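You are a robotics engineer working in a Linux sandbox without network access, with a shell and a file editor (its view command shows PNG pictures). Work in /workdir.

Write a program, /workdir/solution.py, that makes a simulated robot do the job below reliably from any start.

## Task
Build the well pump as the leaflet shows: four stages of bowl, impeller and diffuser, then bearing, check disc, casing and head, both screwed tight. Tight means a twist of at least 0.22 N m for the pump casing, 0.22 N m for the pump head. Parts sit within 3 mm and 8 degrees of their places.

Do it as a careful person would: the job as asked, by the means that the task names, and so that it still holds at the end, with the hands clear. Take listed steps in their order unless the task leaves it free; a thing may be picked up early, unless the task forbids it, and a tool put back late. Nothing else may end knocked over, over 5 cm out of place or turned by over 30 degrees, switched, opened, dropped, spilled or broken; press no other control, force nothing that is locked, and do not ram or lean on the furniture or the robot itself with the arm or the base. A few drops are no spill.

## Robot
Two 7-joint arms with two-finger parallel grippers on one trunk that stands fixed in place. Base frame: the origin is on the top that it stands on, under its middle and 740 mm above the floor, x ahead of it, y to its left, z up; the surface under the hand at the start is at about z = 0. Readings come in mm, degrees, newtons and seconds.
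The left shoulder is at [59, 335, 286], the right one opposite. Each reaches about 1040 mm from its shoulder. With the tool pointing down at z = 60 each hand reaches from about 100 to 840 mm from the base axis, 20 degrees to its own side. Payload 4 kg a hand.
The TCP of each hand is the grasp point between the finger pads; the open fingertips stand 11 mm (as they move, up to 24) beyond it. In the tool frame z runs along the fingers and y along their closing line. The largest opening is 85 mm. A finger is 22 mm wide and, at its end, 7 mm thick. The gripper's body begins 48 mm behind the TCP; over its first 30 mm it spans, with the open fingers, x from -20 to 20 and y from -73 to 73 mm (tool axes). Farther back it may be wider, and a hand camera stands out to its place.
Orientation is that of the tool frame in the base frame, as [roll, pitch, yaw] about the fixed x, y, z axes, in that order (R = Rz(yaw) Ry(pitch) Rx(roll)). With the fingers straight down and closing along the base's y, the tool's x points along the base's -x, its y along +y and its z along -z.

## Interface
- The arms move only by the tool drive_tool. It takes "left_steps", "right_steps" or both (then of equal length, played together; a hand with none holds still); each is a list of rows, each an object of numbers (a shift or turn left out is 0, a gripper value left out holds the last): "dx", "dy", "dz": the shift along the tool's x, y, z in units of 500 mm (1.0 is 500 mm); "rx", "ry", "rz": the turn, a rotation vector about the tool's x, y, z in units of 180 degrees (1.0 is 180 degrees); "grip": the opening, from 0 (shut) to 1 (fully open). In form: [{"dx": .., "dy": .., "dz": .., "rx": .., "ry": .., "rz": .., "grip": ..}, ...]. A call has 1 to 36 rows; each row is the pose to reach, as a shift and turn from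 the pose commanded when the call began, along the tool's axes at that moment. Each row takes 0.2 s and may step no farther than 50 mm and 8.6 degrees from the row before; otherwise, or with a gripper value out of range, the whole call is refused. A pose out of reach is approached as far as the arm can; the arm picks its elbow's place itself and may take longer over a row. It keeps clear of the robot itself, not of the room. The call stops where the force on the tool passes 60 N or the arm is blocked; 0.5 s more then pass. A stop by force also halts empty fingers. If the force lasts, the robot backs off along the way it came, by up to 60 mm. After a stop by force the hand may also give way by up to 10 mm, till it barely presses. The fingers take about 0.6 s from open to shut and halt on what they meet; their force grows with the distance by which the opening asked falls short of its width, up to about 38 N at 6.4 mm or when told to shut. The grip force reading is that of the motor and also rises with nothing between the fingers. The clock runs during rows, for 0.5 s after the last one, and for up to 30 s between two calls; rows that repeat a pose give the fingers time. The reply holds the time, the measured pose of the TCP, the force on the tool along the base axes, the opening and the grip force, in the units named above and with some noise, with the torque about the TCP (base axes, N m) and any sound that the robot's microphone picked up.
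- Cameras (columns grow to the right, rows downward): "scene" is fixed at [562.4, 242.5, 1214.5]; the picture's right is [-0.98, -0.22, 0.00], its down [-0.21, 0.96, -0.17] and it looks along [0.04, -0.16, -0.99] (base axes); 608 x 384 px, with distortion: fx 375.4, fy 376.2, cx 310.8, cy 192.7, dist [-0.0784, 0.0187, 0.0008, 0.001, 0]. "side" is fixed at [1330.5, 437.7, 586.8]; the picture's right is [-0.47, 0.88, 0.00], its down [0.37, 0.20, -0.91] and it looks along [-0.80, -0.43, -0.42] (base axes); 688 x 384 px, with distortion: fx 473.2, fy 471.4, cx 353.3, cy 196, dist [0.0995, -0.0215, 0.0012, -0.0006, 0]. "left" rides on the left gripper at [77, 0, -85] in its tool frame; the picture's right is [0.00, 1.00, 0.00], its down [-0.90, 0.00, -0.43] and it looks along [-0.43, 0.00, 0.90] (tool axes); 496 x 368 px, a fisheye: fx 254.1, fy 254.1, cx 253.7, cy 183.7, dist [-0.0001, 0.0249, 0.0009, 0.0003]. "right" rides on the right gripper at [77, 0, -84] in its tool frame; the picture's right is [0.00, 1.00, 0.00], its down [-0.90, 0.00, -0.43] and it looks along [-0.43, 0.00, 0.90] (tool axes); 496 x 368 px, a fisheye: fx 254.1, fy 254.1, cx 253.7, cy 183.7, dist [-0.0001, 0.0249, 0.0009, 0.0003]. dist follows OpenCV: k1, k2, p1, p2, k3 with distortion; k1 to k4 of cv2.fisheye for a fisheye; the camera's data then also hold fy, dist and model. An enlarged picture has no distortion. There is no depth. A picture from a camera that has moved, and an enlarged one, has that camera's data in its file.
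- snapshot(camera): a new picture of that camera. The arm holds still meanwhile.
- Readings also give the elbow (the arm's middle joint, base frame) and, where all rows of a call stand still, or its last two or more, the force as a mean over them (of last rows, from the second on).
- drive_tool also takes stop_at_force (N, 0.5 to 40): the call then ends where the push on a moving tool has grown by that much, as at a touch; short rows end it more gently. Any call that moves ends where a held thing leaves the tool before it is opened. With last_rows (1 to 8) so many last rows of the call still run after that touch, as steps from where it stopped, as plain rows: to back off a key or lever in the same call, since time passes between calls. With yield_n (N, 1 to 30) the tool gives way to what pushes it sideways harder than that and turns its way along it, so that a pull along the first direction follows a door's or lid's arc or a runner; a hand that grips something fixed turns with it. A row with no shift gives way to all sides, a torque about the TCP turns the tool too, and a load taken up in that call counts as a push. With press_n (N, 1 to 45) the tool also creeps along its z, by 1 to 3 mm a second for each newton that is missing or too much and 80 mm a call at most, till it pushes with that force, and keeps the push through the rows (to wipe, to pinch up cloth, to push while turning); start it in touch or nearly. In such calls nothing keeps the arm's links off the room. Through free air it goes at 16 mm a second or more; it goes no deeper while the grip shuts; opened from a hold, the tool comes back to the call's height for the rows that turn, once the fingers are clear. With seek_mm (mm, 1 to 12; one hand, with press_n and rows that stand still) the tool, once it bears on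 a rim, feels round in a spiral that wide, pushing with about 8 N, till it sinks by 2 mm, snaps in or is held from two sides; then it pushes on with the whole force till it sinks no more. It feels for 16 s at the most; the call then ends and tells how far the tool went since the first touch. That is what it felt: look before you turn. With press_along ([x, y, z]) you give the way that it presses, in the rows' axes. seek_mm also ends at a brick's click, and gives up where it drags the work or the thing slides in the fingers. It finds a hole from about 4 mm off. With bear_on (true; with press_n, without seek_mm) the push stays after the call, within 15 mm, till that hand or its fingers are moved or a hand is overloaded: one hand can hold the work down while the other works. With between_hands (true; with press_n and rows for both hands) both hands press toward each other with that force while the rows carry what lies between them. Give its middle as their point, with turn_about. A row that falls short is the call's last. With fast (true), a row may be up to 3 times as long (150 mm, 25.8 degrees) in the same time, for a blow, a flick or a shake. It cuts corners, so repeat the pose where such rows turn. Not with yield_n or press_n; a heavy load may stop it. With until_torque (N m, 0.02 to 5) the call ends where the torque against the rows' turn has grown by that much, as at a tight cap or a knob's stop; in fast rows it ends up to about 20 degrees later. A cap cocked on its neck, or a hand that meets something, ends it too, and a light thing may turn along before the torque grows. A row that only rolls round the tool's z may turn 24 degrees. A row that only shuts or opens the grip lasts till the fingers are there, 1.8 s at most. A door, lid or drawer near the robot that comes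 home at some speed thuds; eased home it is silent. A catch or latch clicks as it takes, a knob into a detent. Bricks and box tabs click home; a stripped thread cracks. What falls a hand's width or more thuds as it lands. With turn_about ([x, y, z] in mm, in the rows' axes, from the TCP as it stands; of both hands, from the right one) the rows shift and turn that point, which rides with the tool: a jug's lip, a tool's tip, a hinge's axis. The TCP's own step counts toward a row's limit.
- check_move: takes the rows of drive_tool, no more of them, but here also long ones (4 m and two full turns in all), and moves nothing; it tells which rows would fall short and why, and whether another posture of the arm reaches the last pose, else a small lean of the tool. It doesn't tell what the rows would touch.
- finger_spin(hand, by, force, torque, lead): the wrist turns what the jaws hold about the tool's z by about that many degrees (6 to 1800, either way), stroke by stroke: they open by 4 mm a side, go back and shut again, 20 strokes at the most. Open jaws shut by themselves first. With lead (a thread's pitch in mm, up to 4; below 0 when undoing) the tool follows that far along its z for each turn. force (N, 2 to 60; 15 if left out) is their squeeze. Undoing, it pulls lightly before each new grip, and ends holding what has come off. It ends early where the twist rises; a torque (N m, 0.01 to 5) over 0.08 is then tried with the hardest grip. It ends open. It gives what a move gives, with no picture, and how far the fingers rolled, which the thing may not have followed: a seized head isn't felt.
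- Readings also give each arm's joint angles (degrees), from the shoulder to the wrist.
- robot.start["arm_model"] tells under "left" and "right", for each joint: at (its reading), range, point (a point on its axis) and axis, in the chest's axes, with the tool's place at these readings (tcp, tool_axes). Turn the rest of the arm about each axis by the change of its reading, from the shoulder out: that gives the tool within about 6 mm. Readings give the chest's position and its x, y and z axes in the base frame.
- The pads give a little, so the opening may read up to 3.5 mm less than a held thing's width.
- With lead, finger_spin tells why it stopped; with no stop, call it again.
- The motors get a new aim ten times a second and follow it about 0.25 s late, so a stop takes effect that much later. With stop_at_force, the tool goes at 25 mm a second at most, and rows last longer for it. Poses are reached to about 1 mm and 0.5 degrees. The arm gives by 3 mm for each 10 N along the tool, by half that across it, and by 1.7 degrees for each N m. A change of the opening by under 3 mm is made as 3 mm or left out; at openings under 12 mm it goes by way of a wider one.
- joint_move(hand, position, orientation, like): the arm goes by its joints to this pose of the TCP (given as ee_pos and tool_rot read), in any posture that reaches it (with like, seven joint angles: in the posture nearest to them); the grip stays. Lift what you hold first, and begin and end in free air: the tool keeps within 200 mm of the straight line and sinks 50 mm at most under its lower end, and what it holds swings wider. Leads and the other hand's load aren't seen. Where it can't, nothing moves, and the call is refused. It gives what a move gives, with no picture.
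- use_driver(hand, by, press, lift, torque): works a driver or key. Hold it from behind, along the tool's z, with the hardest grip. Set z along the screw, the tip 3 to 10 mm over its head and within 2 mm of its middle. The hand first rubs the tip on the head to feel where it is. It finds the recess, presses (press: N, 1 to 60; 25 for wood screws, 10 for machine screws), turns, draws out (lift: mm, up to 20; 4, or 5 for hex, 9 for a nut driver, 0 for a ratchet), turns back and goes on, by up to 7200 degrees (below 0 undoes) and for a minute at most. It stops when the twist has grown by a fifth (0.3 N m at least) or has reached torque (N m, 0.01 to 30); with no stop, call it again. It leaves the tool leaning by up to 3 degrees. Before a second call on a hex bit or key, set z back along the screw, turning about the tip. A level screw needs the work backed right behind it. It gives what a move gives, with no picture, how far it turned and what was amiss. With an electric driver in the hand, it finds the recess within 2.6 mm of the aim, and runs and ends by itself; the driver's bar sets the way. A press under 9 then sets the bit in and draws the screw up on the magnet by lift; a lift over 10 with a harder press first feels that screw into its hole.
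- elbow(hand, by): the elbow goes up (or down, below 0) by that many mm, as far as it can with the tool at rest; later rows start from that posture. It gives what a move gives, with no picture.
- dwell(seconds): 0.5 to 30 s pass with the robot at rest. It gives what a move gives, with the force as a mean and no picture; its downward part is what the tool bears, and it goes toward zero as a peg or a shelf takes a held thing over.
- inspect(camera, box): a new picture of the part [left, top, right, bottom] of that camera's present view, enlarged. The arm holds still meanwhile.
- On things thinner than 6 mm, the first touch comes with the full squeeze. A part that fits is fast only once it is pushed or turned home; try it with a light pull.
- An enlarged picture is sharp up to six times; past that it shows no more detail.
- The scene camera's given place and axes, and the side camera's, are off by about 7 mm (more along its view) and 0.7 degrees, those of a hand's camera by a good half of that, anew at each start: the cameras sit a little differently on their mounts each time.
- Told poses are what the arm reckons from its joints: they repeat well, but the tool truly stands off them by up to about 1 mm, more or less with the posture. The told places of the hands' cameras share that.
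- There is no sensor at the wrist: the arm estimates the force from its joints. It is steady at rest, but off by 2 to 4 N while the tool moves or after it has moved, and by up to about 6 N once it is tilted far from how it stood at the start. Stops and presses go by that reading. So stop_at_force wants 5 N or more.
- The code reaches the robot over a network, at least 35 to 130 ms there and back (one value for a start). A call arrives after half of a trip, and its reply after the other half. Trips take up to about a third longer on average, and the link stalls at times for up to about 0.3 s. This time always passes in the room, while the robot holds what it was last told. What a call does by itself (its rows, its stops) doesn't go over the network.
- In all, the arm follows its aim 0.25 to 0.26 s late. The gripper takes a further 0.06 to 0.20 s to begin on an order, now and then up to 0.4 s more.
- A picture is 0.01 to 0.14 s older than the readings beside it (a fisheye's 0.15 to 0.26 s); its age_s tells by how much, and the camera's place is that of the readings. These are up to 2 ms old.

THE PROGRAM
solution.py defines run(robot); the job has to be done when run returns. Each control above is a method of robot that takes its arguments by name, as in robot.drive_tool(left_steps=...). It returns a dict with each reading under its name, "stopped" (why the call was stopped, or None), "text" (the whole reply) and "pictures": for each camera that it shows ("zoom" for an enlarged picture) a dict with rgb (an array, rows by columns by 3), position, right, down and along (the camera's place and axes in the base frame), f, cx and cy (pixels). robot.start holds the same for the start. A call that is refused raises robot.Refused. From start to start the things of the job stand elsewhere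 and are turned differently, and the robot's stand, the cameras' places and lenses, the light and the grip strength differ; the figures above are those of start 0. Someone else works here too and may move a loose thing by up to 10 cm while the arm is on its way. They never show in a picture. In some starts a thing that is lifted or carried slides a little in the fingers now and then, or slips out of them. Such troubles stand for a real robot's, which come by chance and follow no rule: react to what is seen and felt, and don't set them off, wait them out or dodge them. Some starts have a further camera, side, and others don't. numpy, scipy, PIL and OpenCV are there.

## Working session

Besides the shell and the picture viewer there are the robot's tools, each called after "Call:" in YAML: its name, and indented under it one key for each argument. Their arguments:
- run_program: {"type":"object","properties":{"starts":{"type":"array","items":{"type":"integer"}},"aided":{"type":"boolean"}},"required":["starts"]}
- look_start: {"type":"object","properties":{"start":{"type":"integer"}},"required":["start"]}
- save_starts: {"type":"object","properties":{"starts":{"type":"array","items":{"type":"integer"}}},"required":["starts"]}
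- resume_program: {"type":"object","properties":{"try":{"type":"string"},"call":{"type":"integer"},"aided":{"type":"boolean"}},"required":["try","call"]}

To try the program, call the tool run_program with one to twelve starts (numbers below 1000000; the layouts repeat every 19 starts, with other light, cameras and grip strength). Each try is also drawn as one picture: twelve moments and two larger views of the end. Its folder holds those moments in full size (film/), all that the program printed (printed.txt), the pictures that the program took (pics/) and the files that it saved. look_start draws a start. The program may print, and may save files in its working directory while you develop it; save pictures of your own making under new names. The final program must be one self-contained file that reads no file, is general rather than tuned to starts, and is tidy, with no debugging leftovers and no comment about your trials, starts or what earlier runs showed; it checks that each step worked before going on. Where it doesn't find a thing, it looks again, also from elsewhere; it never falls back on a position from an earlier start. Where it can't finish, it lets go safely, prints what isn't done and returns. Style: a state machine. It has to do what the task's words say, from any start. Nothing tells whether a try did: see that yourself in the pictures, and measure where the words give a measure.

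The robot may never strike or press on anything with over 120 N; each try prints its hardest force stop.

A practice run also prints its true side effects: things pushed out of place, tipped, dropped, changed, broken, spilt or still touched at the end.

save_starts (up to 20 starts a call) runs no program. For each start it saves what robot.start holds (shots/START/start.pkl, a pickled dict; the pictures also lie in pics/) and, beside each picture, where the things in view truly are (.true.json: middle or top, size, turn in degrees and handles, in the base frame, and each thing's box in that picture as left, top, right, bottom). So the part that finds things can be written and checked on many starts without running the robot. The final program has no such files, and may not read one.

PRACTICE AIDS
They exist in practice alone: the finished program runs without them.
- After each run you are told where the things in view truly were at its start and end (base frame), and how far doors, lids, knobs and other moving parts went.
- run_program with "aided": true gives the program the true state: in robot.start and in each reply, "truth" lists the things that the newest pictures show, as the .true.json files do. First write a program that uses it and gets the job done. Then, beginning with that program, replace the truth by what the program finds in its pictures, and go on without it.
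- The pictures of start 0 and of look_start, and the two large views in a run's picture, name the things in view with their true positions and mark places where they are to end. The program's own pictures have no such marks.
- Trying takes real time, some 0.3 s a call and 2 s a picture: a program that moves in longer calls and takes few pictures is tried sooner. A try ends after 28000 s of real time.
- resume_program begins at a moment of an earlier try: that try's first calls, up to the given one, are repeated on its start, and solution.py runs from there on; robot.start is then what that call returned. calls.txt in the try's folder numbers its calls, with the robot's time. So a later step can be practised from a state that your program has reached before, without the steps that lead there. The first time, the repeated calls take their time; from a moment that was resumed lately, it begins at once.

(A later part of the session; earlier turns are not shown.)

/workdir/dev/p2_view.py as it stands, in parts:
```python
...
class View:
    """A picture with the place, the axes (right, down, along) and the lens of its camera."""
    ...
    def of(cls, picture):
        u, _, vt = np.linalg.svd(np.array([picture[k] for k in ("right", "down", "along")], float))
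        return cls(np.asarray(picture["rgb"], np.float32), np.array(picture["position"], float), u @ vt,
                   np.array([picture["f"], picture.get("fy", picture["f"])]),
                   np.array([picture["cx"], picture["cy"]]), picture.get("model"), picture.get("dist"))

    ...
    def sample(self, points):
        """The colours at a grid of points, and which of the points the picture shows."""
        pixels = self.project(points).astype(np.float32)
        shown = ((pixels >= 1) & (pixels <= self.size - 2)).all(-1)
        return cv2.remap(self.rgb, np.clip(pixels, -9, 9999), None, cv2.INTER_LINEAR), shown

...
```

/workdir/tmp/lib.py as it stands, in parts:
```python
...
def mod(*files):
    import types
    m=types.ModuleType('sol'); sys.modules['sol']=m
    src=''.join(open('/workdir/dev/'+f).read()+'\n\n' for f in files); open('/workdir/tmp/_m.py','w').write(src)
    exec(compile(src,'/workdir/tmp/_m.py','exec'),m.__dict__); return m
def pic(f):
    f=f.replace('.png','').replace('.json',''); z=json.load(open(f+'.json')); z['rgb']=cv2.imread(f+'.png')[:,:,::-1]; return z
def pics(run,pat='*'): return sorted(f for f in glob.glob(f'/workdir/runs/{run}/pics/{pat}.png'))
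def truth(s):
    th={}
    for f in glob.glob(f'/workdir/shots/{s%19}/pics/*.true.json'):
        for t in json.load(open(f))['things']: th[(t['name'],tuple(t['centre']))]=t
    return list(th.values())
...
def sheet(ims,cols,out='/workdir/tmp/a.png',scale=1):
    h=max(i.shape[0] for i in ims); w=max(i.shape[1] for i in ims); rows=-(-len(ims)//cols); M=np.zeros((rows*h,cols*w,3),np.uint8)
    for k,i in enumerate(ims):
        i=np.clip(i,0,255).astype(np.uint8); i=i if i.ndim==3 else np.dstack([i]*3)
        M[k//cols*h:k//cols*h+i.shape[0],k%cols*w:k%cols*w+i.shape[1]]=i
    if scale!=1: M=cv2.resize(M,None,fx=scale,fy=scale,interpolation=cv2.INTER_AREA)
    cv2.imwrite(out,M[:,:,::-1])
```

```bash
cd /workdir; cat dev/e5.py; echo ------; cat dev/e10.py; echo -----; cat tmp/ba.py; echo ----; cat tmp/t5.py; ls runs/018_start10/pics
```

```text
LEAFLET_LEAN,LEAFLET_WIDTH,LEAFLET_HEIGHT,WALL_BEHIND_LEAFLET=35,430,310,220
def run(robot):
    np.set_printoptions(precision=1,suppress=True,linewidth=200)
    L=Arm(robot,'left'); Rr=Arm(robot,'right'); mL=mount(L)
    CL=Chain(robot.start,'left'); CR=Chain(robot.start,'right')
    Rr.go([330,-300,400],DOWN)
    S=np.array([485.25,6.3,0.])
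    L.go([500,150,300],DOWN); L.go(L.p,Rz(90)@DOWN); L.go(L.p,hand(0,0)); L.go(L.p,hand(22,30))
    cur=[Pose(L.p,22,30)]
    def mv(goal,step=45,grip=None,**kw):
        poses=[(s.p,s.axes,grip) for s in replace(cur[0],p=L.p).steps_to(goal,step)]
        while poses:
            r=L.drive(poses[:36],**kw); poses=poses[36:]
            if r['stopped']: break
        cur[0]=goal
        return r
    things=robot.start['truth']; left=list(things)
    def cycle(name,g,low,seat,H):
        opts=[]
        for t in left:
            if name not in t['name']: continue
            cyl=[upright(S,78,12),upright(S,30,63),upright([-20,0],60,900)]+[upright(u['centre'],u['size'][0]/2,u['size'][2]) if u['tilt']==0 else np.r_[u['centre'],heading(u['yaw']),28,68] for u in left if u is not t]
            ob=Obstacles(cyl,Leaflet(np.array([700,-270,0.]),np.array([0,-1,0.])),upright(CL.shoulder,50,340),CR.body(Rr.q,85))
            P=at_height(t['centre'],0)
            for lean in (30,38,46):
                for az in (np.arange(-180,150,15.) if name!='impeller' else 22+t['yaw']%60+np.arange(-240,120,60.)):
                    gp=Pose(tcp_for(P,az,lean,g,low),az,lean)
                    o=rehearse(CL,L.q,cur[0],[(gp.raised_to(240),g+20),(gp,g+20)],ob)
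                    if o: opts.append((abs(az-22)/10+(lean-30)-min(o[1],15)-min(o[2],20)/2,len(opts),t,gp))
                if opts and opts[-1][2] is t: break
            if opts: break
        _,_,t,gp=min(opts); left.remove(t); P=at_height(t['centre'],0)
        print(name,P,gp.az,gp.lean)
        mv(gp.raised_to(240),grip=g+20); mv(gp.shifted([0,0,20])); mv(gp,step=15); mv(gp); L.grip(0); 
        off=L.R.T@(P-L.p)
        mv(gp.raised_to(240)); R=hand(22,gp.lean); over=Pose(S+[0,0,max(182,seat+10)]-R@off,22,gp.lean)
        mv(over.raised_to(240)); mv(over); mv(over)
        z0=(L.p+L.R@off)[2]
        if name=='impeller':
            for z in list(np.arange(176,160,-4.))+list(np.arange(155,seat+5,-15.))+[seat+3,seat,seat-2,seat-3]:
                r=mv(over.shifted([0,0,z-z0]),step=3,stop_at_force=38); print('  z',z,L.p+L.R@off,L.F,L.T,r['stopped'],[l for l in r['text'].split('\n') if 'sound' in l or 'hear' in l])
        else:
            r=mv(over.shifted([0,0,seat+5-z0]),step=5,stop_at_force=10); print('  near',L.p+L.R@off,L.F,r['stopped'])
            r=mv(over.shifted([0,0,seat-8-z0]),step=1,stop_at_force=10); print('  seat',L.p+L.R@off,L.F,str(r['stopped'])[:20])
        L.grip(g+12); mv(over.raised_to(250))
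        r=robot.inspect(camera='side',box=[320,150,435,265]); print([x for x in tr(r)])
    for k in range(4):
        cycle('bowl',50,1.5,63+25*k,14); cycle('impeller',16,9,68+25*k,25); cycle('diffuser',50,3.5,74+25*k,14)
    cycle('bearing',50,1.5,163,17)
    cycle('check',12,8,176,26)
    robot.snapshot(camera='left')
------
LEAFLET_LEAN,LEAFLET_WIDTH,LEAFLET_HEIGHT,WALL_BEHIND_LEAFLET=35,430,310,220
MODEL=@MODEL@
def run(robot):
    np.set_printoptions(precision=1,suppress=True,linewidth=200)
    r=robot.dwell(seconds=0.5); robot.start.update({k:v for k,v in r.items() if k!='pictures'}); print(list(robot.start))
    L=Arm(robot,'left'); Rr=Arm(robot,'right'); mL=mount(L)
    CL=Chain(MODEL,'left'); CR=Chain(MODEL,'right')
    S=np.array([485.25,6.0,0.])
    cur=[Pose(L.p,22,30)]
    def mv(goal,step=45,grip=None,**kw):
        poses=[(s.p,s.axes,grip) for s in replace(cur[0],p=L.p).steps_to(goal,step)]
        while poses:
            r=L.drive(poses[:36],**kw); poses=poses[36:]
            if r['stopped']: print(r['stopped']); break
        cur[0]=goal
        return r
    def extra(r): return [l for l in r['text'].split('\n') if not l.startswith(('left_','right_','chest'))]
    def truth():
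        r=robot.inspect(camera='side',box=[300,130,460,290]); print([(t['name'],t['centre'],t['yaw'],t['tilt']) for t in r['truth'] if t['name'] in('pump casing','pump head','top bearing','check disc')])
    C=np.array([544,-113,28.]); H=np.array([117,-197,0.])
    ob=Obstacles([upright(S,78,12),upright(S,30,202),upright([-20,0],60,900),upright(H,28,40)],Leaflet(np.array([700,-270,0.]),np.array([0,-1,0.])),upright(CL.shoulder,50,340),CR.body(Rr.q,85))
    for ln in (-30,-25,-20,-15,-10,0):
        gp=Pose(C-tool_axes(-10,ln)@[0,0,5],-10,ln)
        o=rehearse(CL,L.q,cur[0],[(gp.raised_to(260),80),(gp,80)],ob); print(ln,o)
        if o: break
    opts=[]
    for spot in ([620,100],):
        for az in (-80,):
            sp=Pose(at_height(spot,68)-tool_axes(az,90+ln)@[0,0,5],az,90+ln)
            o2=(0,1,1)
            if o2: opts.append((-min(o2[1],15)-min(o2[2],20),len(opts),sp,at_height(spot,0))); 
    print([(o[0],o[2].az,o[3]) for o in opts])
    _,_,sp,spot=min(opts)
    mv(gp.raised_to(260),grip=80); mv(gp.shifted([0,0,40])); mv(gp,step=15); mv(gp); L.say('at'); L.grip(0); L.say('shut')
    mv(gp.raised_to(100)); L.take(robot.dwell(seconds=1)); L.say('lift'); L.snap()
    mv(gp.raised_to(250)); mv(sp.raised_to(250)); L.say('turned'); L.snap(); truth()
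    mv(sp.shifted([0,0,12])); mv(sp.shifted([0,0,-8]),step=2,stop_at_force=7); L.say('set'); print(sp.p); L.grip(80); truth()
    mv(sp.shifted(-sp.axes[:,2]*70)); mv(cur[0].raised_to(250)); 
    spot=np.array([620.,100,0])
    def fit(c,P,r):
        f=c.rgb.astype(np.float32).sum(2); P=np.array(P,float)
        for w in (6,3,2):
            a=np.arange(0,360,5.); N=heading(a); t=np.linspace(-w,w,61)
            uv=c.project(P+N[:,None]*(r+t)[None,:,None]).astype(np.float32)
            pr=cv2.remap(f,uv[...,0],uv[...,1],cv2.INTER_LINEAR); k=gaussian_filter1d(pr,2,axis=1).argmax(1)
            x=np.linalg.lstsq(np.c_[N[:,:2],np.ones(72)],t[k],rcond=None)[0]; P[:2]+=x[:2]; r+=x[2]
        return P,r
    look=Pose(aim(mL,spot,300,tool_axes(22,30)),22,30); mv(look); c=zoom(L,mL,spot+[0,0,136],75)
    m=np.array(@ML@); c.p=c.p+c.R.T@m[:3]; c.R=Rot.from_rotvec(np.radians(m[3:6])).as_matrix()@c.R
    P,rr=fit(c,spot+[0,0,136],27.3); print('fit',P,rr); spot=at_height(P,0)
    top=Pose(spot+[0,0,136-5],0,0); mv(top.raised_to(200)); mv(top,step=15); mv(top); L.say('top'); L.grip(0); L.say('shut'); 
    off=spot-L.p
    mv(top.raised_to(200)); mv(Pose(np.array([620,100,345.]),0,0)); L.say('lift'); L.snap()
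    over=Pose(S+[0,0,210]-off,0,0); mv(over); mv(over); L.snap(); mv(over.shifted([0,0,-22]),step=10); mv(cur[0]);L.snap(); truth()
    for k in range(8):
        r=mv(over.shifted([0,0,-160]),step=2,stop_at_force=12); z=(L.p+off)[2]; print('stop at',L.p+off,L.F)
        if z<64: break
    truth()
    def spin(zt):
        for i in range(3):
            r=L.take(robot.finger_spin(hand='left',by=1440,force=25,lead=2,torque=0.35)); L.say('spin'); print(extra(r)); truth()
            if r['stopped']: break
        L.grip(85); robot.inspect(camera='side',box=[350,150,420,260])
        az=np.degrees(np.arctan2(L.R[1,0],L.R[0,0])); cur[0]=Pose(L.p,az,0); mv(cur[0].raised_to(290))
    spin(186)
    mv(Pose(np.array([450,20,290.]),0,30))
    ob=Obstacles([upright(S,78,12),upright(S,30,202),upright([-20,0],60,900)],Leaflet(np.array([700,-270,0.]),np.array([0,-1,0.])),upright(CL.shoulder,50,340),CR.body(Rr.q,85))
    opts=[]
    for az in np.arange(-180,150,15.):
        gp=Pose(tcp_for(H,az,30,56,11),az,30)
        o=rehearse(CL,L.q,cur[0],[(gp.raised_to(270),76),(gp,76)],ob)
        if o: opts.append((abs(az-22)/10-min(o[1],15)-min(o[2],20)/2,len(opts),gp))
    gp=min(opts)[2]; print(gp)
    mv(gp.raised_to(270),grip=76); mv(gp.shifted([0,0,30])); mv(gp,step=15); mv(gp); L.grip(0); L.say('head'); L.snap()
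    off=L.R.T@(H-L.p); mv(gp.raised_to(270)); over=Pose(S+[0,0,205]-hand(22,30)@off,22,30); mv(over.raised_to(270)); mv(over); mv(over); L.snap()
    r=mv(over.shifted([0,0,-30]),step=1,stop_at_force=10); print('head at',L.p+L.R@off,L.F); truth()
    L.grip(76); truth(); mv(over.raised_to(270)); mv(Pose(S+[0,0,270],0,0),grip=76); mv(Pose(S+[0,0,187+11+20],0,0),step=15); mv(cur[0])
    spin(0)
    robot.snapshot(camera='left'); robot.inspect(camera='side',box=[350,150,420,260])
-----
import sys; sys.path.insert(0,'tmp'); sys.path.insert(0,'dev')
from meas import *
from scipy.optimize import least_squares
from scipy.ndimage import gaussian_filter1d
np.set_printoptions(precision=2,suppress=True)
d=pickle.load(open('shots/0/start.pkl','rb')); c0=Cam(d['pictures']['left']); R0=rpy(d['left_tool_rot'])
def corr(c,m):
    import copy
    e=copy.copy(c); e.R=Rot.from_rotvec(np.radians(m[3:6])).as_matrix()@c.R; e.p=c.p+c.R.T@m[:3]; return e
def edges(c,P,N,w,chan,sign=0):
    if not len(P): return np.zeros((0,2))
    s=np.linspace(-w,w,61)
    Q=P[:,None]+N[:,None]*s[None,:,None]
    uv=c.project(Q).astype(np.float32)
    ok=(uv.min((1,2))>2)&(uv[...,0].max(1)<c.rgb.shape[1]-2)&(uv[...,1].max(1)<c.rgb.shape[0]-2)
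    pr=cv2.remap(chan,uv[...,0],uv[...,1],cv2.INTER_LINEAR)
    g=gaussian_filter1d(pr,1.5,axis=1,order=1 if sign!=2 else 2)*(1 if sign==2 else sign)
    k=g[:,3:-3].argmax(1)+3; i=np.arange(len(k))
    a,b,cc=g[i,k-1],g[i,k],g[i,k+1]; o=np.clip(0.5*(a-cc)/(a-2*b+cc-1e-9),-.5,.5)
    ok&=b>0.4*np.median(b[ok]) if ok.any() else ok
    return c.project(P+N*(s[k]+o*(s[1]-s[0]))[:,None])[ok]
V=[load('runs/004_start0/pics/%03d_zoom'%k) for k in (5,6,8,9,12,13,15,16,19,20,22,23,26,27)]+[load('runs/003_start0/pics/%03d_zoom'%k) for k in (5,6,9,10)]
vid=[k//2 for k in range(len(V))]
x=np.array([0,0,0,0,0,0, 485,4,0, 60,50,8, 24.3,68, 4,173, 28,58.])
# initial mount: left cam error in camera axes
x[:3]=c0.R@np.array([0,3.5,6])
def hexd(p,yaw): 
    a=np.radians(yaw+np.arange(6)*60); return (p[:,:2]@np.array([np.cos(a),np.sin(a)])).max(1)
def obs(x,w,dv):
    O=[]
    for c,v in zip(V,vid):
        e=corr(c,x[:6]); e.p=e.p+dv[v]; C=np.array([x[6],x[7],0]); Y=Rz(x[8]); f=c.rgb.astype(np.float32); S=f.sum(2)+30
        green=(f[...,1]-f[...,0])/S; yel=(f[...,0]-f[...,2])/S
        t=np.linspace(-.85,.85,30)[:,None]; o={}
        P=np.vstack([np.c_[x[9]+0*t,t*x[10]],np.c_[-x[9]+0*t,t*x[10]],np.c_[t*x[9],x[10]+0*t],np.c_[t*x[9],-x[10]+0*t]]); N=np.repeat([[1,0],[-1,0],[0,1],[0,-1]],30,0)
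        P=np.c_[P,np.full(120,x[11])]@Y.T+C; N=np.c_[N,np.zeros(120)]@Y.T
        k=((P-e.p)*N).sum(1)>0
        o['plate']=edges(e,P[k],N[k],w,green,-1)
        a=np.linspace(0,2*np.pi,72,endpoint=False); N=np.c_[np.cos(a),np.sin(a),0*a]
        o['ring']=edges(e,C+N*x[12]+[0,0,x[13]],N,min(w,1.5),np.log(S),2)
        P=C+N*x[16]+[0,0,x[17]]; k=((P-e.p)*N).sum(1)>10
        o['brass']=edges(e,P[k],N[k],w,green,1)
        a=np.radians(x[8]+np.repeat(np.arange(6)*60,7)); N=np.c_[np.cos(a),np.sin(a),0*a]; T=np.c_[-np.sin(a),np.cos(a),0*a]
        P=C+N*x[14]+T*np.tile(np.linspace(-1.6,1.6,7),6)[:,None]+[0,0,x[15]]; k=((P-e.p)*N).sum(1)>0
        o['hex']=edges(e,P[k],N[k],min(w,1.5),yel,1) if c.f>1000 and np.linalg.norm(c.p[:2]-C[:2])<20 else np.zeros((0,2))
        O.append(o)
    return O
def res(z,O):
    x=z[:18]; dv=z[18:].reshape(-1,3); out=[z[18:]/0.5*0.3, (x-X0)*np.array([.05]*3+[.3]*3+[0,0,0,1,1,.3,.1,.1,1,.1,.1,.1])]
    for c,v,o in zip(V,vid,O):
        e=corr(c,x[:6]); e.p=e.p+dv[v]; C=np.array([x[6],x[7],0]); Y=Rz(x[8])
        if len(o['plate']): p=(e.at_z(o['plate'],x[11])-C)@Y; out.append((np.maximum(abs(p[:,0])-x[9],abs(p[:,1])-x[10]))*300/(e.p[2]-x[11]))
        if len(o['ring']): p=e.at_z(o['ring'],x[13])-C; out.append((np.hypot(p[:,0],p[:,1])-x[12])*300/(e.p[2]-x[13]))
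        if len(o['brass']): p=e.at_z(o['brass'],x[17])-C; out.append((np.hypot(p[:,0],p[:,1])-x[16])*300/(e.p[2]-x[17]))
        if len(o['hex']): p=e.at_z(o['hex'],x[15])-C; out.append((hexd(p,x[8])-x[14])*300/(e.p[2]-x[15]))
    return np.concatenate(out)
z=np.r_[x,np.zeros(27)]; X0=x.copy()
for w in (6,4,2,1.5,1,1):
    O=obs(z[:18],w,z[18:].reshape(-1,3)); r=least_squares(res,z,args=(O,),loss='cauchy',f_scale=w/4); z=r.x
    print(z[:18],np.median(abs(r.fun)))
print(z[18:].reshape(-1,3).T)
np.save('tmp/mL.npy',z[:6])
D='runs/003_start0/pics/'
c=corr(load(D+'015_zoom'),z[:6]);c2=corr(load(D+'017_zoom'),z[:6]); print('bowl',tri([c,c2],[(230,1275-992),(726-496,1222-992)]),tri([c,c2],[(231,1284-992),(726-496,1195-992)]))
c=corr(load(D+'023_zoom'),z[:6]);c2=corr(load(D+'025_zoom'),z[:6]); print('imp',tri([c,c2],[(1225-992,1284-992),(229,238)]),tri([c,c2],[(1226-992,1278-992),(230,177)]))
c=corr(load(D+'039_zoom'),z[:6]);c2=corr(load(D+'041_zoom'),z[:6]); print('bearing',tri([c,c2],[(223,777-496),(726-496,734-496)]),tri([c,c2],[(223,786-496),(726-496,721-496)]))
----
from lib import *
S=mod('p1_geom.py','p2_view.py')
ims=[]
for s in (0,3,5,7,8,9):
    xs=np.arange(1000,-100,-2.); ys=np.arange(660,-660,-2.); X,Y=np.meshgrid(xs,ys,indexing='ij'); G=np.stack([X,Y,0*X+8],-1)
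    M=np.zeros(X.shape+(3,))
    for f in pics(f'017_start{s}','*zoom'):
        c,ok=S.View.of(pic(f)).sample(G); M[ok]=c[ok]
    ims.append(M)
sheet(ims,3)
000_left.json
000_left.png
000_right.json
000_right.png
000_scene.json
000_scene.png
000_side.json
000_side.png
005_scene.json
005_scene.png
006_zoom.json
006_zoom.png
007_zoom.json
007_zoom.png
008_zoom.json
008_zoom.png
009_zoom.json
009_zoom.png
010_zoom.json
010_zoom.png
011_zoom.json
011_zoom.png
012_left.json
012_left.png
013_right.json
013_right.png
015_left.json
015_left.png
016_zoom.json
016_zoom.png
017_zoom.json
017_zoom.png
020_zoom.json
020_zoom.png
021_zoom.json
021_zoom.png
023_zoom.json
023_zoom.png
024_zoom.json
024_zoom.png
027_zoom.json
027_zoom.png
028_zoom.json
028_zoom.png
```

```bash
cd /workdir/tmp; cat > t6.py <<'E'
from lib import *
ims=[]
for s in range(10,19):
    fs=pics(f'018_start{s}','*zoom')
    for f in (fs[-4],fs[-3]):
        im=pic(f)['rgb']; ims.append(cv2.resize(im,(300,300),interpolation=cv2.INTER_AREA))
    print(pic(fs[-4])['rgb'].shape,pic(fs[-3])['rgb'].shape)
sheet(ims,6)
E
python3 t6.py; python3 -c "
from lib import *
for t in truth(10): print(t)
" | cut -c1-300
```

```text
(496, 496, 3) (496, 496, 3)
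(496, 496, 3) (496, 496, 3)
(496, 496, 3) (496, 496, 3)
(496, 496, 3) (496, 496, 3)
(496, 496, 3) (496, 496, 3)
(496, 496, 3) (496, 496, 3)
(496, 496, 3) (496, 496, 3)
(496, 496, 3) (496, 496, 3)
(496, 496, 3) (496, 496, 3)
{'name': 'pump bowl', 'centre': [406.0, 292.0, 7.0], 'size': [50.0, 50.0, 14.0], 'yaw': 124.0, 'tilt': 0, 'foot_top_z': [0.0, 14.0], 'box': [301, 128, 324, 152]}
{'name': 'pump impeller', 'centre': [292.0, 151.0, 12.0], 'size': [41.0, 41.0, 25.0], 'yaw': -126.0, 'tilt': 0, 'foot_top_z': [0.0, 25.0], 'box': [239, 76, 259, 96]}
{'name': 'pump diffuser', 'centre': [183.0, 132.0, 7.0], 'size': [50.0, 50.0, 14.0], 'yaw': 162.0, 'tilt': 0, 'foot_top_z': [0.0, 14.0], 'box': [226, 22, 253, 46]}
{'name': 'pump bowl', 'centre': [494.0, 175.0, 7.0], 'size': [50.0, 50.0, 14.0], 'yaw': -99.0, 'tilt': 0, 'foot_top_z': [0.0, 14.0], 'box': [249, 165, 270, 186]}
{'name': 'pump impeller', 'centre': [196.0, -365.0, 12.0], 'size': [41.0, 41.0, 25.0], 'yaw': 131.0, 'tilt': 0, 'foot_top_z': [0.0, 25.0], 'box': [36, 57, 55, 79]}
{'name': 'pump diffuser', 'centre': [231.0, -86.0, 7.0], 'size': [50.0, 50.0, 14.0], 'yaw': 78.0, 'tilt': 0, 'foot_top_z': [0.0, 14.0], 'box': [127, 51, 152, 78]}
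{'name': 'pump bowl', 'centre': [475.0, -8.0, 7.0], 'size': [50.0, 50.0, 14.0], 'yaw': 93.0, 'tilt': 0, 'foot_top_z': [0.0, 14.0], 'box': [170, 156, 192, 179]}
{'name': 'pump impeller', 'centre': [338.0, -122.0, 12.0], 'size': [41.0, 41.0, 25.0], 'yaw': -100.0, 'tilt': 0, 'foot_top_z': [0.0, 25.0], 'box': [121, 102, 139, 122]}
{'name': 'pump diffuser', 'centre': [183.0, 264.0, 7.0], 'size': [50.0, 50.0, 14.0], 'yaw': -111.0, 'tilt': 0, 'foot_top_z': [0.0, 14.0], 'box': [292, 24, 319, 50]}
{'name': 'pump bowl', 'centre': [316.0, 267.0, 7.0], 'size': [50.0, 50.0, 14.0], 'yaw': -90.0, 'tilt': 0, 'foot_top_z': [0.0, 14.0], 'box': [292, 86, 317, 111]}
{'name': 'pump impeller', 'centre': [496.0, -177.0, 12.0], 'size': [41.0, 41.0, 25.0], 'yaw': -154.0, 'tilt': 0, 'foot_top_z': [0.0, 25.0], 'box': [113, 167, 129, 184]}
{'name': 'pump diffuser', 'centre': [447.0, 98.0, 7.0], 'size': [50.0, 50.0, 14.0], 'yaw': -69.0, 'tilt': 0, 'foot_top_z': [0.0, 14.0], 'box': [213, 145, 236, 167]}
{'name': 'top bearing', 'centre': [590.0, -185.0, 9.0], 'size': [50.0, 50.0, 17.0], 'yaw': -142.0, 'tilt': 0, 'foot_top_z': [0.0, 17.0], 'box': [115, 199, 134, 218]}
{'name': 'check disc', 'centre': [308.0, -313.0, 13.0], 'size': [30.0, 30.0, 26.0], 'yaw': 19.0, 'tilt': 0, 'foot_top_z': [0.0, 26.0], 'box': [58, 101, 72, 115]}
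{'name': 'pump casing', 'centre': [412.0, -334.0, 28.0], 'size': [56.0, 56.0, 136.0], 'yaw': -50.0, 'tilt': 90, 'foot_top_z': [0.0, 56.0], 'box': [43, 122, 84, 174]}
{'name': 'pump head', 'centre': [373.0, -462.0, 20.0], 'size': [56.0, 56.0, 40.0], 'yaw': 33.0, 'tilt': 0, 'foot_top_z': [0.0, 40.0], 'box': [19, 126, 41, 149]}
```

View /workdir/tmp/a.png

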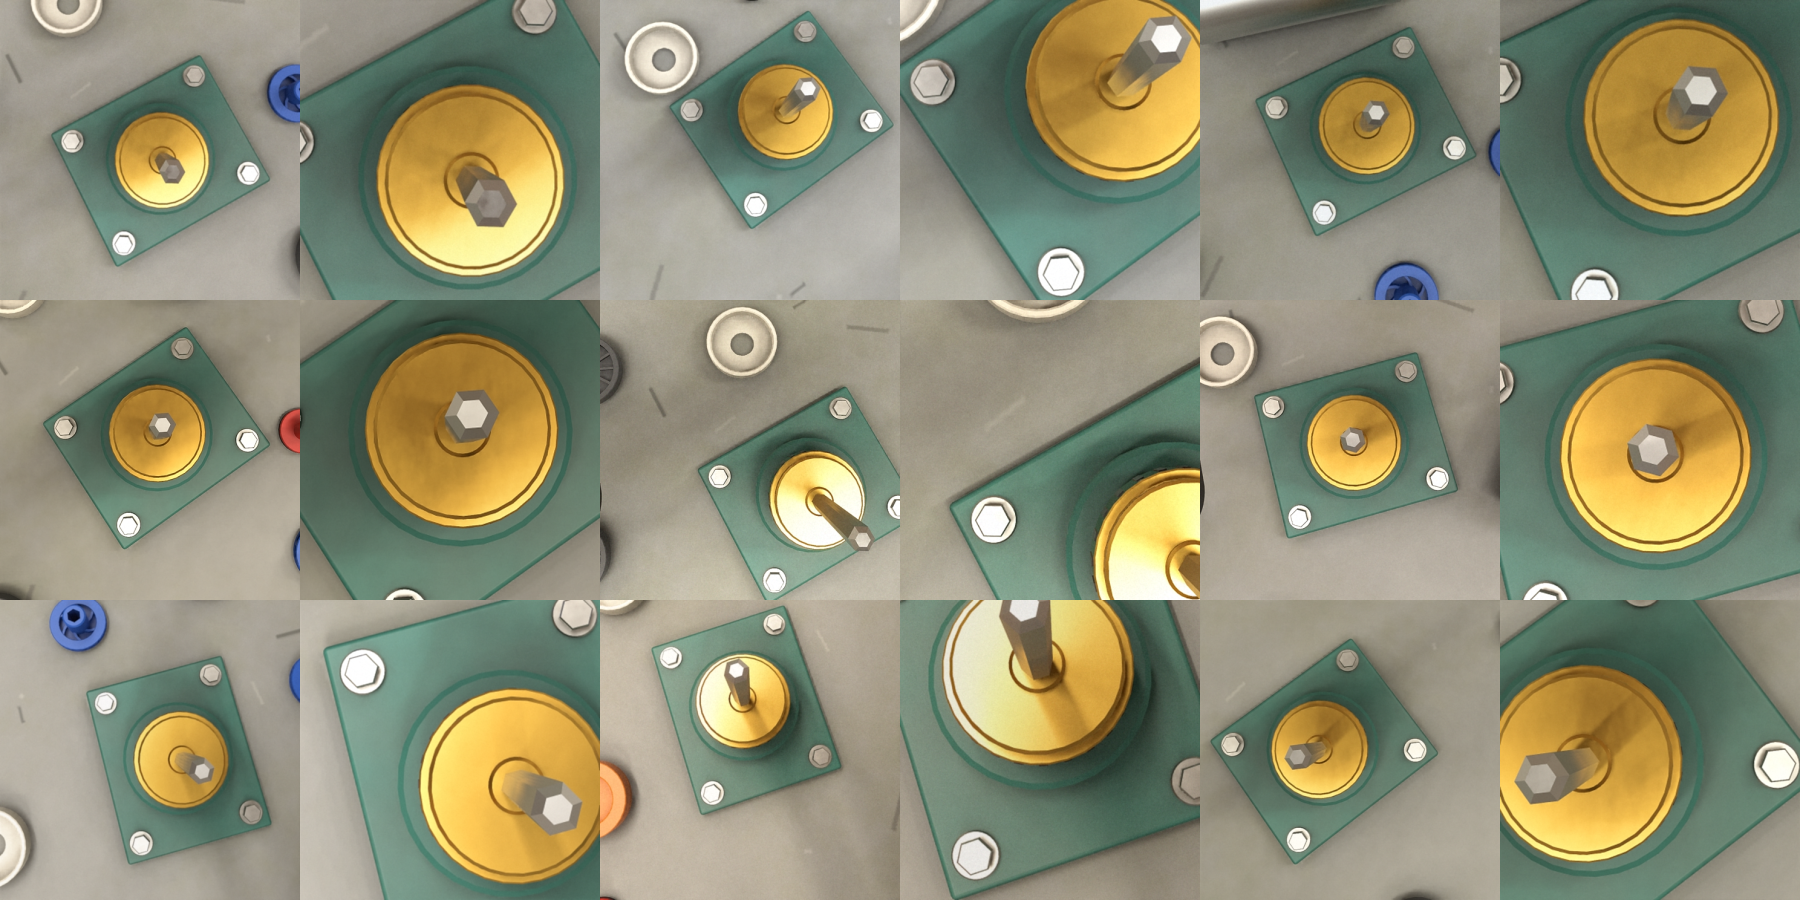

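```bash
cd /workdir/tmp; cat > t7.py <<'E'
from lib import *
S=mod('p1_geom.py','p2_view.py')
# crops of each kind at true places from scene tiles, all starts
kinds=['bowl','impeller','diffuser','bearing','check','head','casing']
rows=[]
for s in range(19):
    run=f'017_start{s}' if s<10 else f'018_start{s}'
    views=[S.View.of(pic(f)) for f in pics(run,'*zoom')[:6] if pic(f)['position'][2]>900]
    T=truth(s)
    for k in kinds:
        t=[u for u in T if k in u['name']]
        if not t: rows.append(np.zeros((100,100,3))); continue
        c=np.array(t[0]['centre']); R=75 if k!='casing' else 100; g=np.linspace(R,-R,100); X,Y=np.meshgrid(c[0]+g,c[1]+g,indexing='ij'); G=np.stack([X,Y,0*X+c[2]*1.5],-1)
        best=max((v.sample(G) for v in views),key=lambda o:o[1].sum()); rows.append(best[0])
ims=[rows[s*7+k] for k in range(7) for s in range(19)]
sheet(ims,19)
E
python3 t7.py
```

```text
(no output)
```

View /workdir/tmp/a.png

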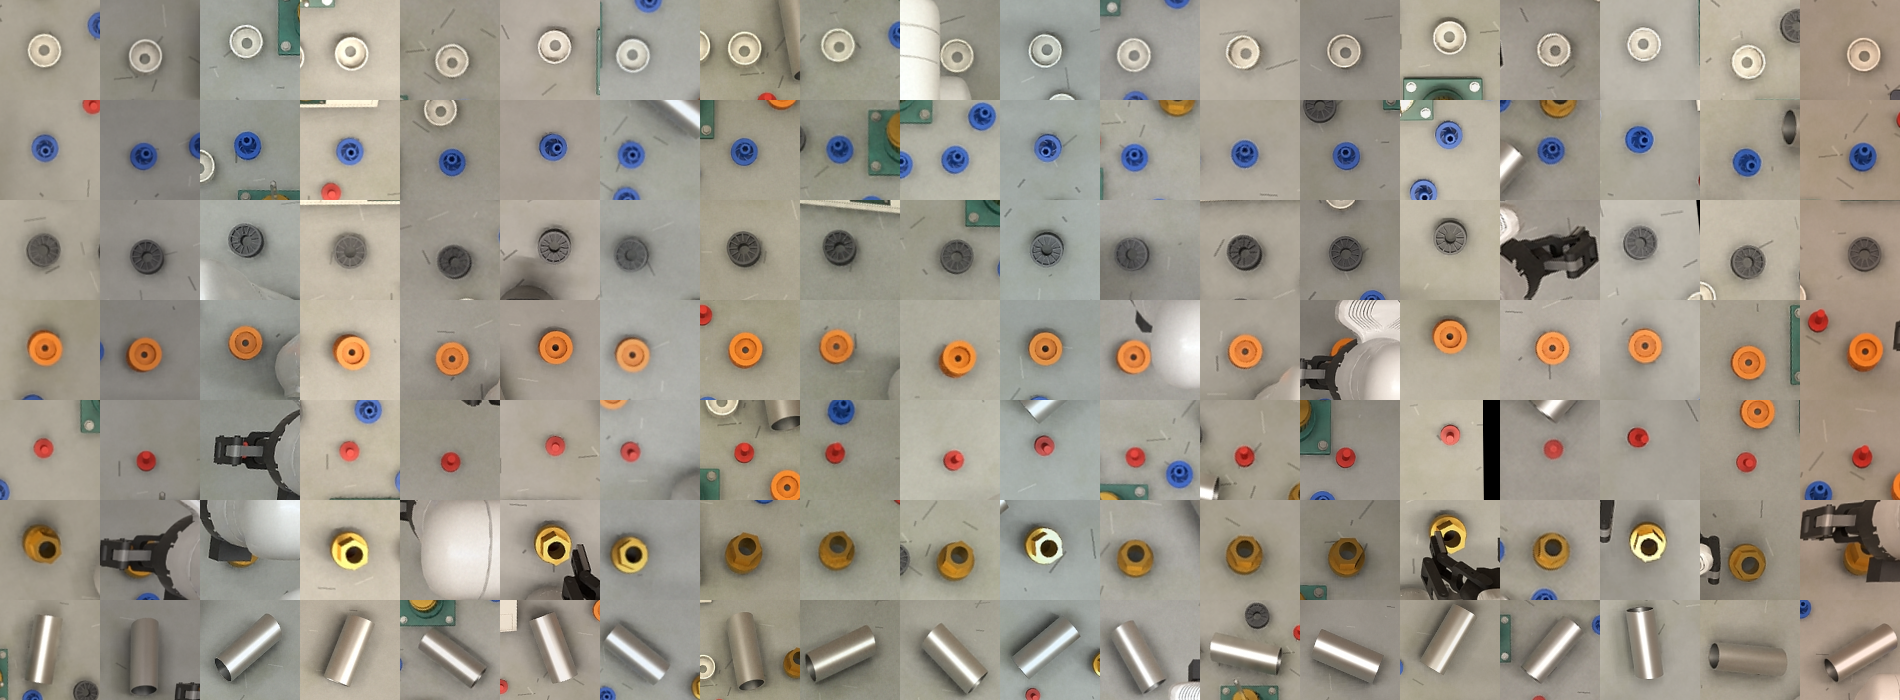

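```bash
cd /workdir/tmp; cat > t8.py <<'E'
from lib import *
S=mod('p1_geom.py','p2_view.py')
ims=[]
for s in (0,2,3,5,14,17,18,9):
    run=f'017_start{s}' if s<10 else f'018_start{s}'
    xs=np.arange(1100,-100,-3.); ys=np.arange(690,-690,-3.); X,Y=np.meshgrid(xs,ys,indexing='ij'); G=np.stack([X,Y,0*X],-1)
    c,ok=S.View.of(pic(pics(run,'*scene')[-1])).sample(G); ims.append(c)
for s in (2,14):
    run=f'017_start{s}' if s<10 else f'018_start{s}'
    for n in ('left','right'):
        c,ok=S.View.of(pic(pics(run,'*'+n)[1])).sample(G); ims.append(c)
sheet(ims,4)
E
python3 t8.py
```

```text
(no output)
```

View /workdir/tmp/a.png

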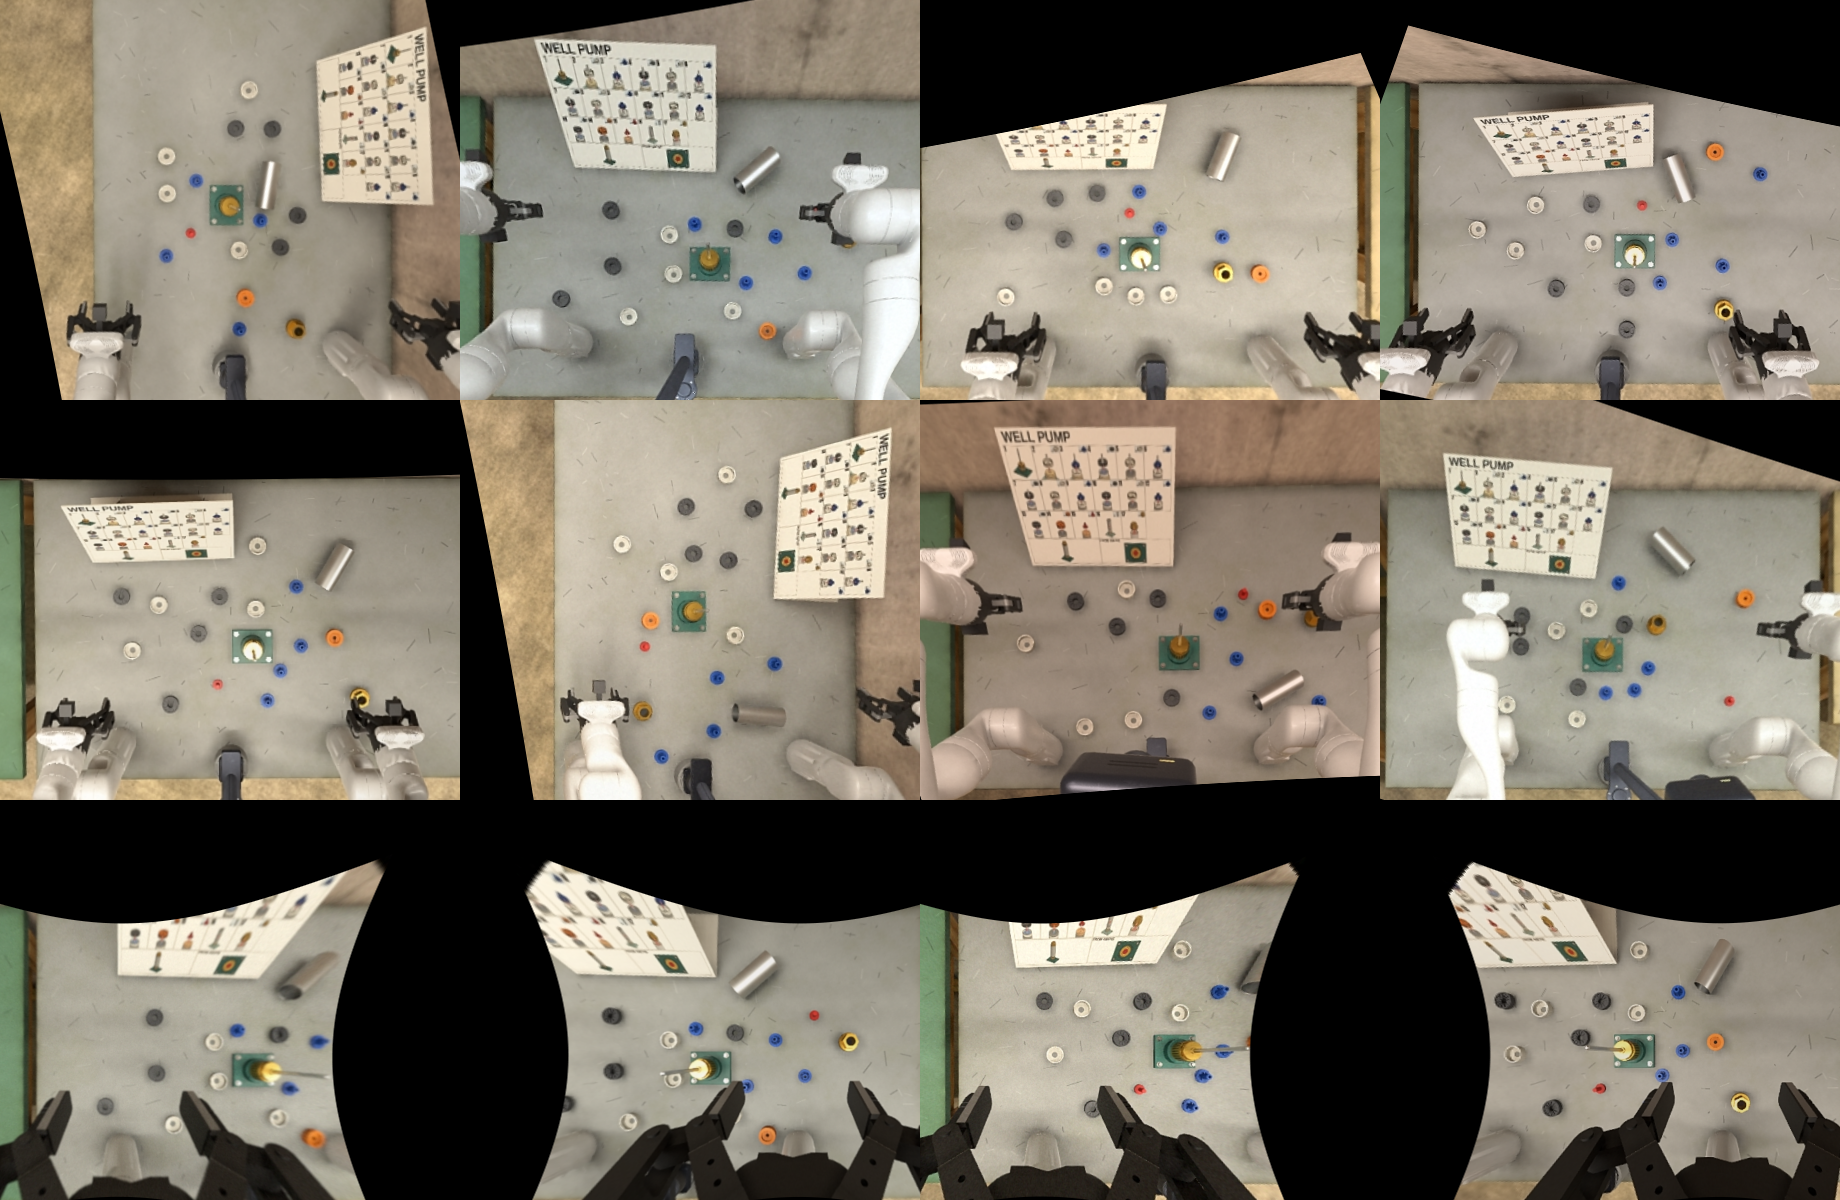

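```bash
cd /workdir/tmp; cat > t9.py <<'E'
from lib import *
np.set_printoptions(precision=2)
S=mod('p1_geom.py','p2_view.py')
xs=np.arange(-60,1060,2.); ys=np.arange(-640,640,2.); X,Y=np.meshgrid(xs,ys,indexing='ij'); G=np.stack([X,Y,0*X+10],-1)
st={}
for s in range(19):
    run=f'017_start{s}' if s<10 else f'018_start{s}'
    fs=[f for f in pics(run,'*zoom')[:6] if pic(f)['position'][2]>900]+pics(run,'*left')[1:2]+pics(run,'*right')[1:2]
    T=truth(s)
    for f in fs:
        v=S.View.of(pic(f)); c,ok=v.sample(G)
        if v.p[2]<900: ok&=np.hypot(X-v.p[0],Y-v.p[1])<450
        if ok.sum()<100: continue
        c[~ok]=np.median(c[ok],0)
        tb=cv2.resize(cv2.medianBlur(c[::5,::5].astype(np.uint8),21),X.shape[::-1]).astype(np.float32)
        t=np.log((c+8)/(tb+8)); F=np.dstack([t.mean(2),t[...,0]-t[...,1],t[...,1]-t[...,2]])
        for u in T:
            k=u['name'].split()[-1]; p=u['centre']; r=u['size'][0]/2
            if k in('casing',): continue
            d=np.hypot(X-p[0],Y-p[1]); 
            if not ok[d<45].all() or not (d<45).any(): continue
            # pick the pixels that differ most within 40mm
            m=d<38; dev=np.abs(F[m][:,1:]).sum(1)+0.5*np.abs(F[m][:,0]) if k!='bowl' else F[m][:,0]
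            n=int(np.pi*r*r/4*0.7); sel=F[m][np.argsort(-dev)[:n]]
            st.setdefault(k,[]).append(np.median(sel,0))
for k,v in st.items(): print(k,len(v)); print(np.percentile(v,[2,10,25,50,75,90,98],axis=0).T)
E
python3 t9.py
```

```text
impeller 260
[[-1.13 -0.67 -0.62 -0.53 -0.48 -0.41 -0.34]
 [-0.56 -0.51 -0.44 -0.38 -0.3  -0.25  0.01]
 [-0.71 -0.68 -0.65 -0.6  -0.55 -0.5   0.03]]
diffuser 227
[[-1.19 -0.79 -0.73 -0.66 -0.55 -0.47 -0.4 ]
 [-0.02 -0.01 -0.    0.    0.    0.    0.05]
 [-0.07 -0.05 -0.05 -0.04 -0.04 -0.03  0.04]]
bowl 239
[[ 0.13  0.18  0.2   0.23  0.25  0.27  0.3 ]
 [-0.03 -0.01  0.01  0.01  0.02  0.02  0.02]
 [-0.01 -0.    0.    0.02  0.02  0.03  0.03]]
bearing 59
[[-0.72 -0.44 -0.31 -0.26 -0.2  -0.18 -0.16]
 [ 0.12  0.39  0.42  0.46  0.51  0.54  0.55]
 [ 0.12  0.45  0.53  0.59  0.71  0.9   0.99]]
head 54
[[-1.17 -0.83 -0.73 -0.6  -0.5  -0.25  0.3 ]
 [-0.03  0.09  0.2   0.26  0.29  0.3   0.32]
 [-0.04  0.19  0.58  0.72  0.79  0.85  0.9 ]]
disc 63
[[-0.78 -0.72 -0.67 -0.58 -0.46 -0.42 -0.4 ]
 [ 0.67  0.8   0.83  0.94  1.07  1.15  1.2 ]
 [ 0.01  0.02  0.03  0.05  0.07  0.09  0.11]]
```

```bash
cd /workdir/tmp; for r in 003 004 005 006 007 008 009; do echo $r $(ls ../runs/${r}_start0/pics/*.png | xargs -n1 basename | sed 's/.png//' | tr '\n' ' '); done; cat > t10.py <<'E'
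from lib import *
fs=pics('003_start0','*zoom')
ims=[cv2.resize(pic(f)['rgb'],(330,330),interpolation=cv2.INTER_AREA) for f in fs]
for i,f in zip(ims,fs): cv2.putText(i,f[-12:-9],(5,20),0,0.7,(255,0,0),2)
sheet(ims,6)
E
python3 t10.py
```

```text
003 000_left 000_right 000_scene 000_side 004_left 005_zoom 006_zoom 008_left 009_zoom 010_zoom 015_zoom 017_zoom 023_zoom 025_zoom 031_zoom 033_zoom 039_zoom 041_zoom 049_zoom 051_zoom 059_zoom 061_zoom
004 000_left 000_right 000_scene 000_side 005_zoom 006_zoom 008_zoom 009_zoom 012_zoom 013_zoom 015_zoom 016_zoom 019_zoom 020_zoom 022_zoom 023_zoom 026_zoom 027_zoom 033_left 034_zoom 037_left 038_zoom 040_left 041_zoom 043_left 044_zoom 045_zoom 050_zoom 051_zoom 053_zoom 054_zoom
005 000_left 000_right 000_scene 000_side 012_zoom 018_zoom 026_zoom 027_zoom 031_zoom 034_zoom 037_zoom 038_zoom 044_zoom 050_zoom 058_zoom 059_zoom 067_zoom 073_zoom 081_zoom 082_zoom 088_zoom 094_zoom 102_zoom 103_zoom 107_zoom 110_zoom 113_zoom 114_zoom
006 000_left 000_right 000_scene 000_side 045_zoom 047_zoom 048_zoom 049_zoom 053_zoom 054_zoom 058_zoom
007 000_left 000_right 000_scene 000_side 025_zoom 057_zoom 075_zoom 092_zoom 121_zoom 137_zoom 153_zoom 179_zoom 195_zoom 210_zoom 232_zoom 248_zoom 263_zoom 278_zoom 279_left
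008 280_left 290_left 293_left 294_zoom 298_zoom 303_zoom 304_zoom 305_left
009 281_left 290_left 294_left 295_zoom 299_zoom 303_zoom 311_left 314_left 317_left 318_zoom 322_zoom 325_zoom 328_zoom 331_zoom 334_zoom 337_zoom
```

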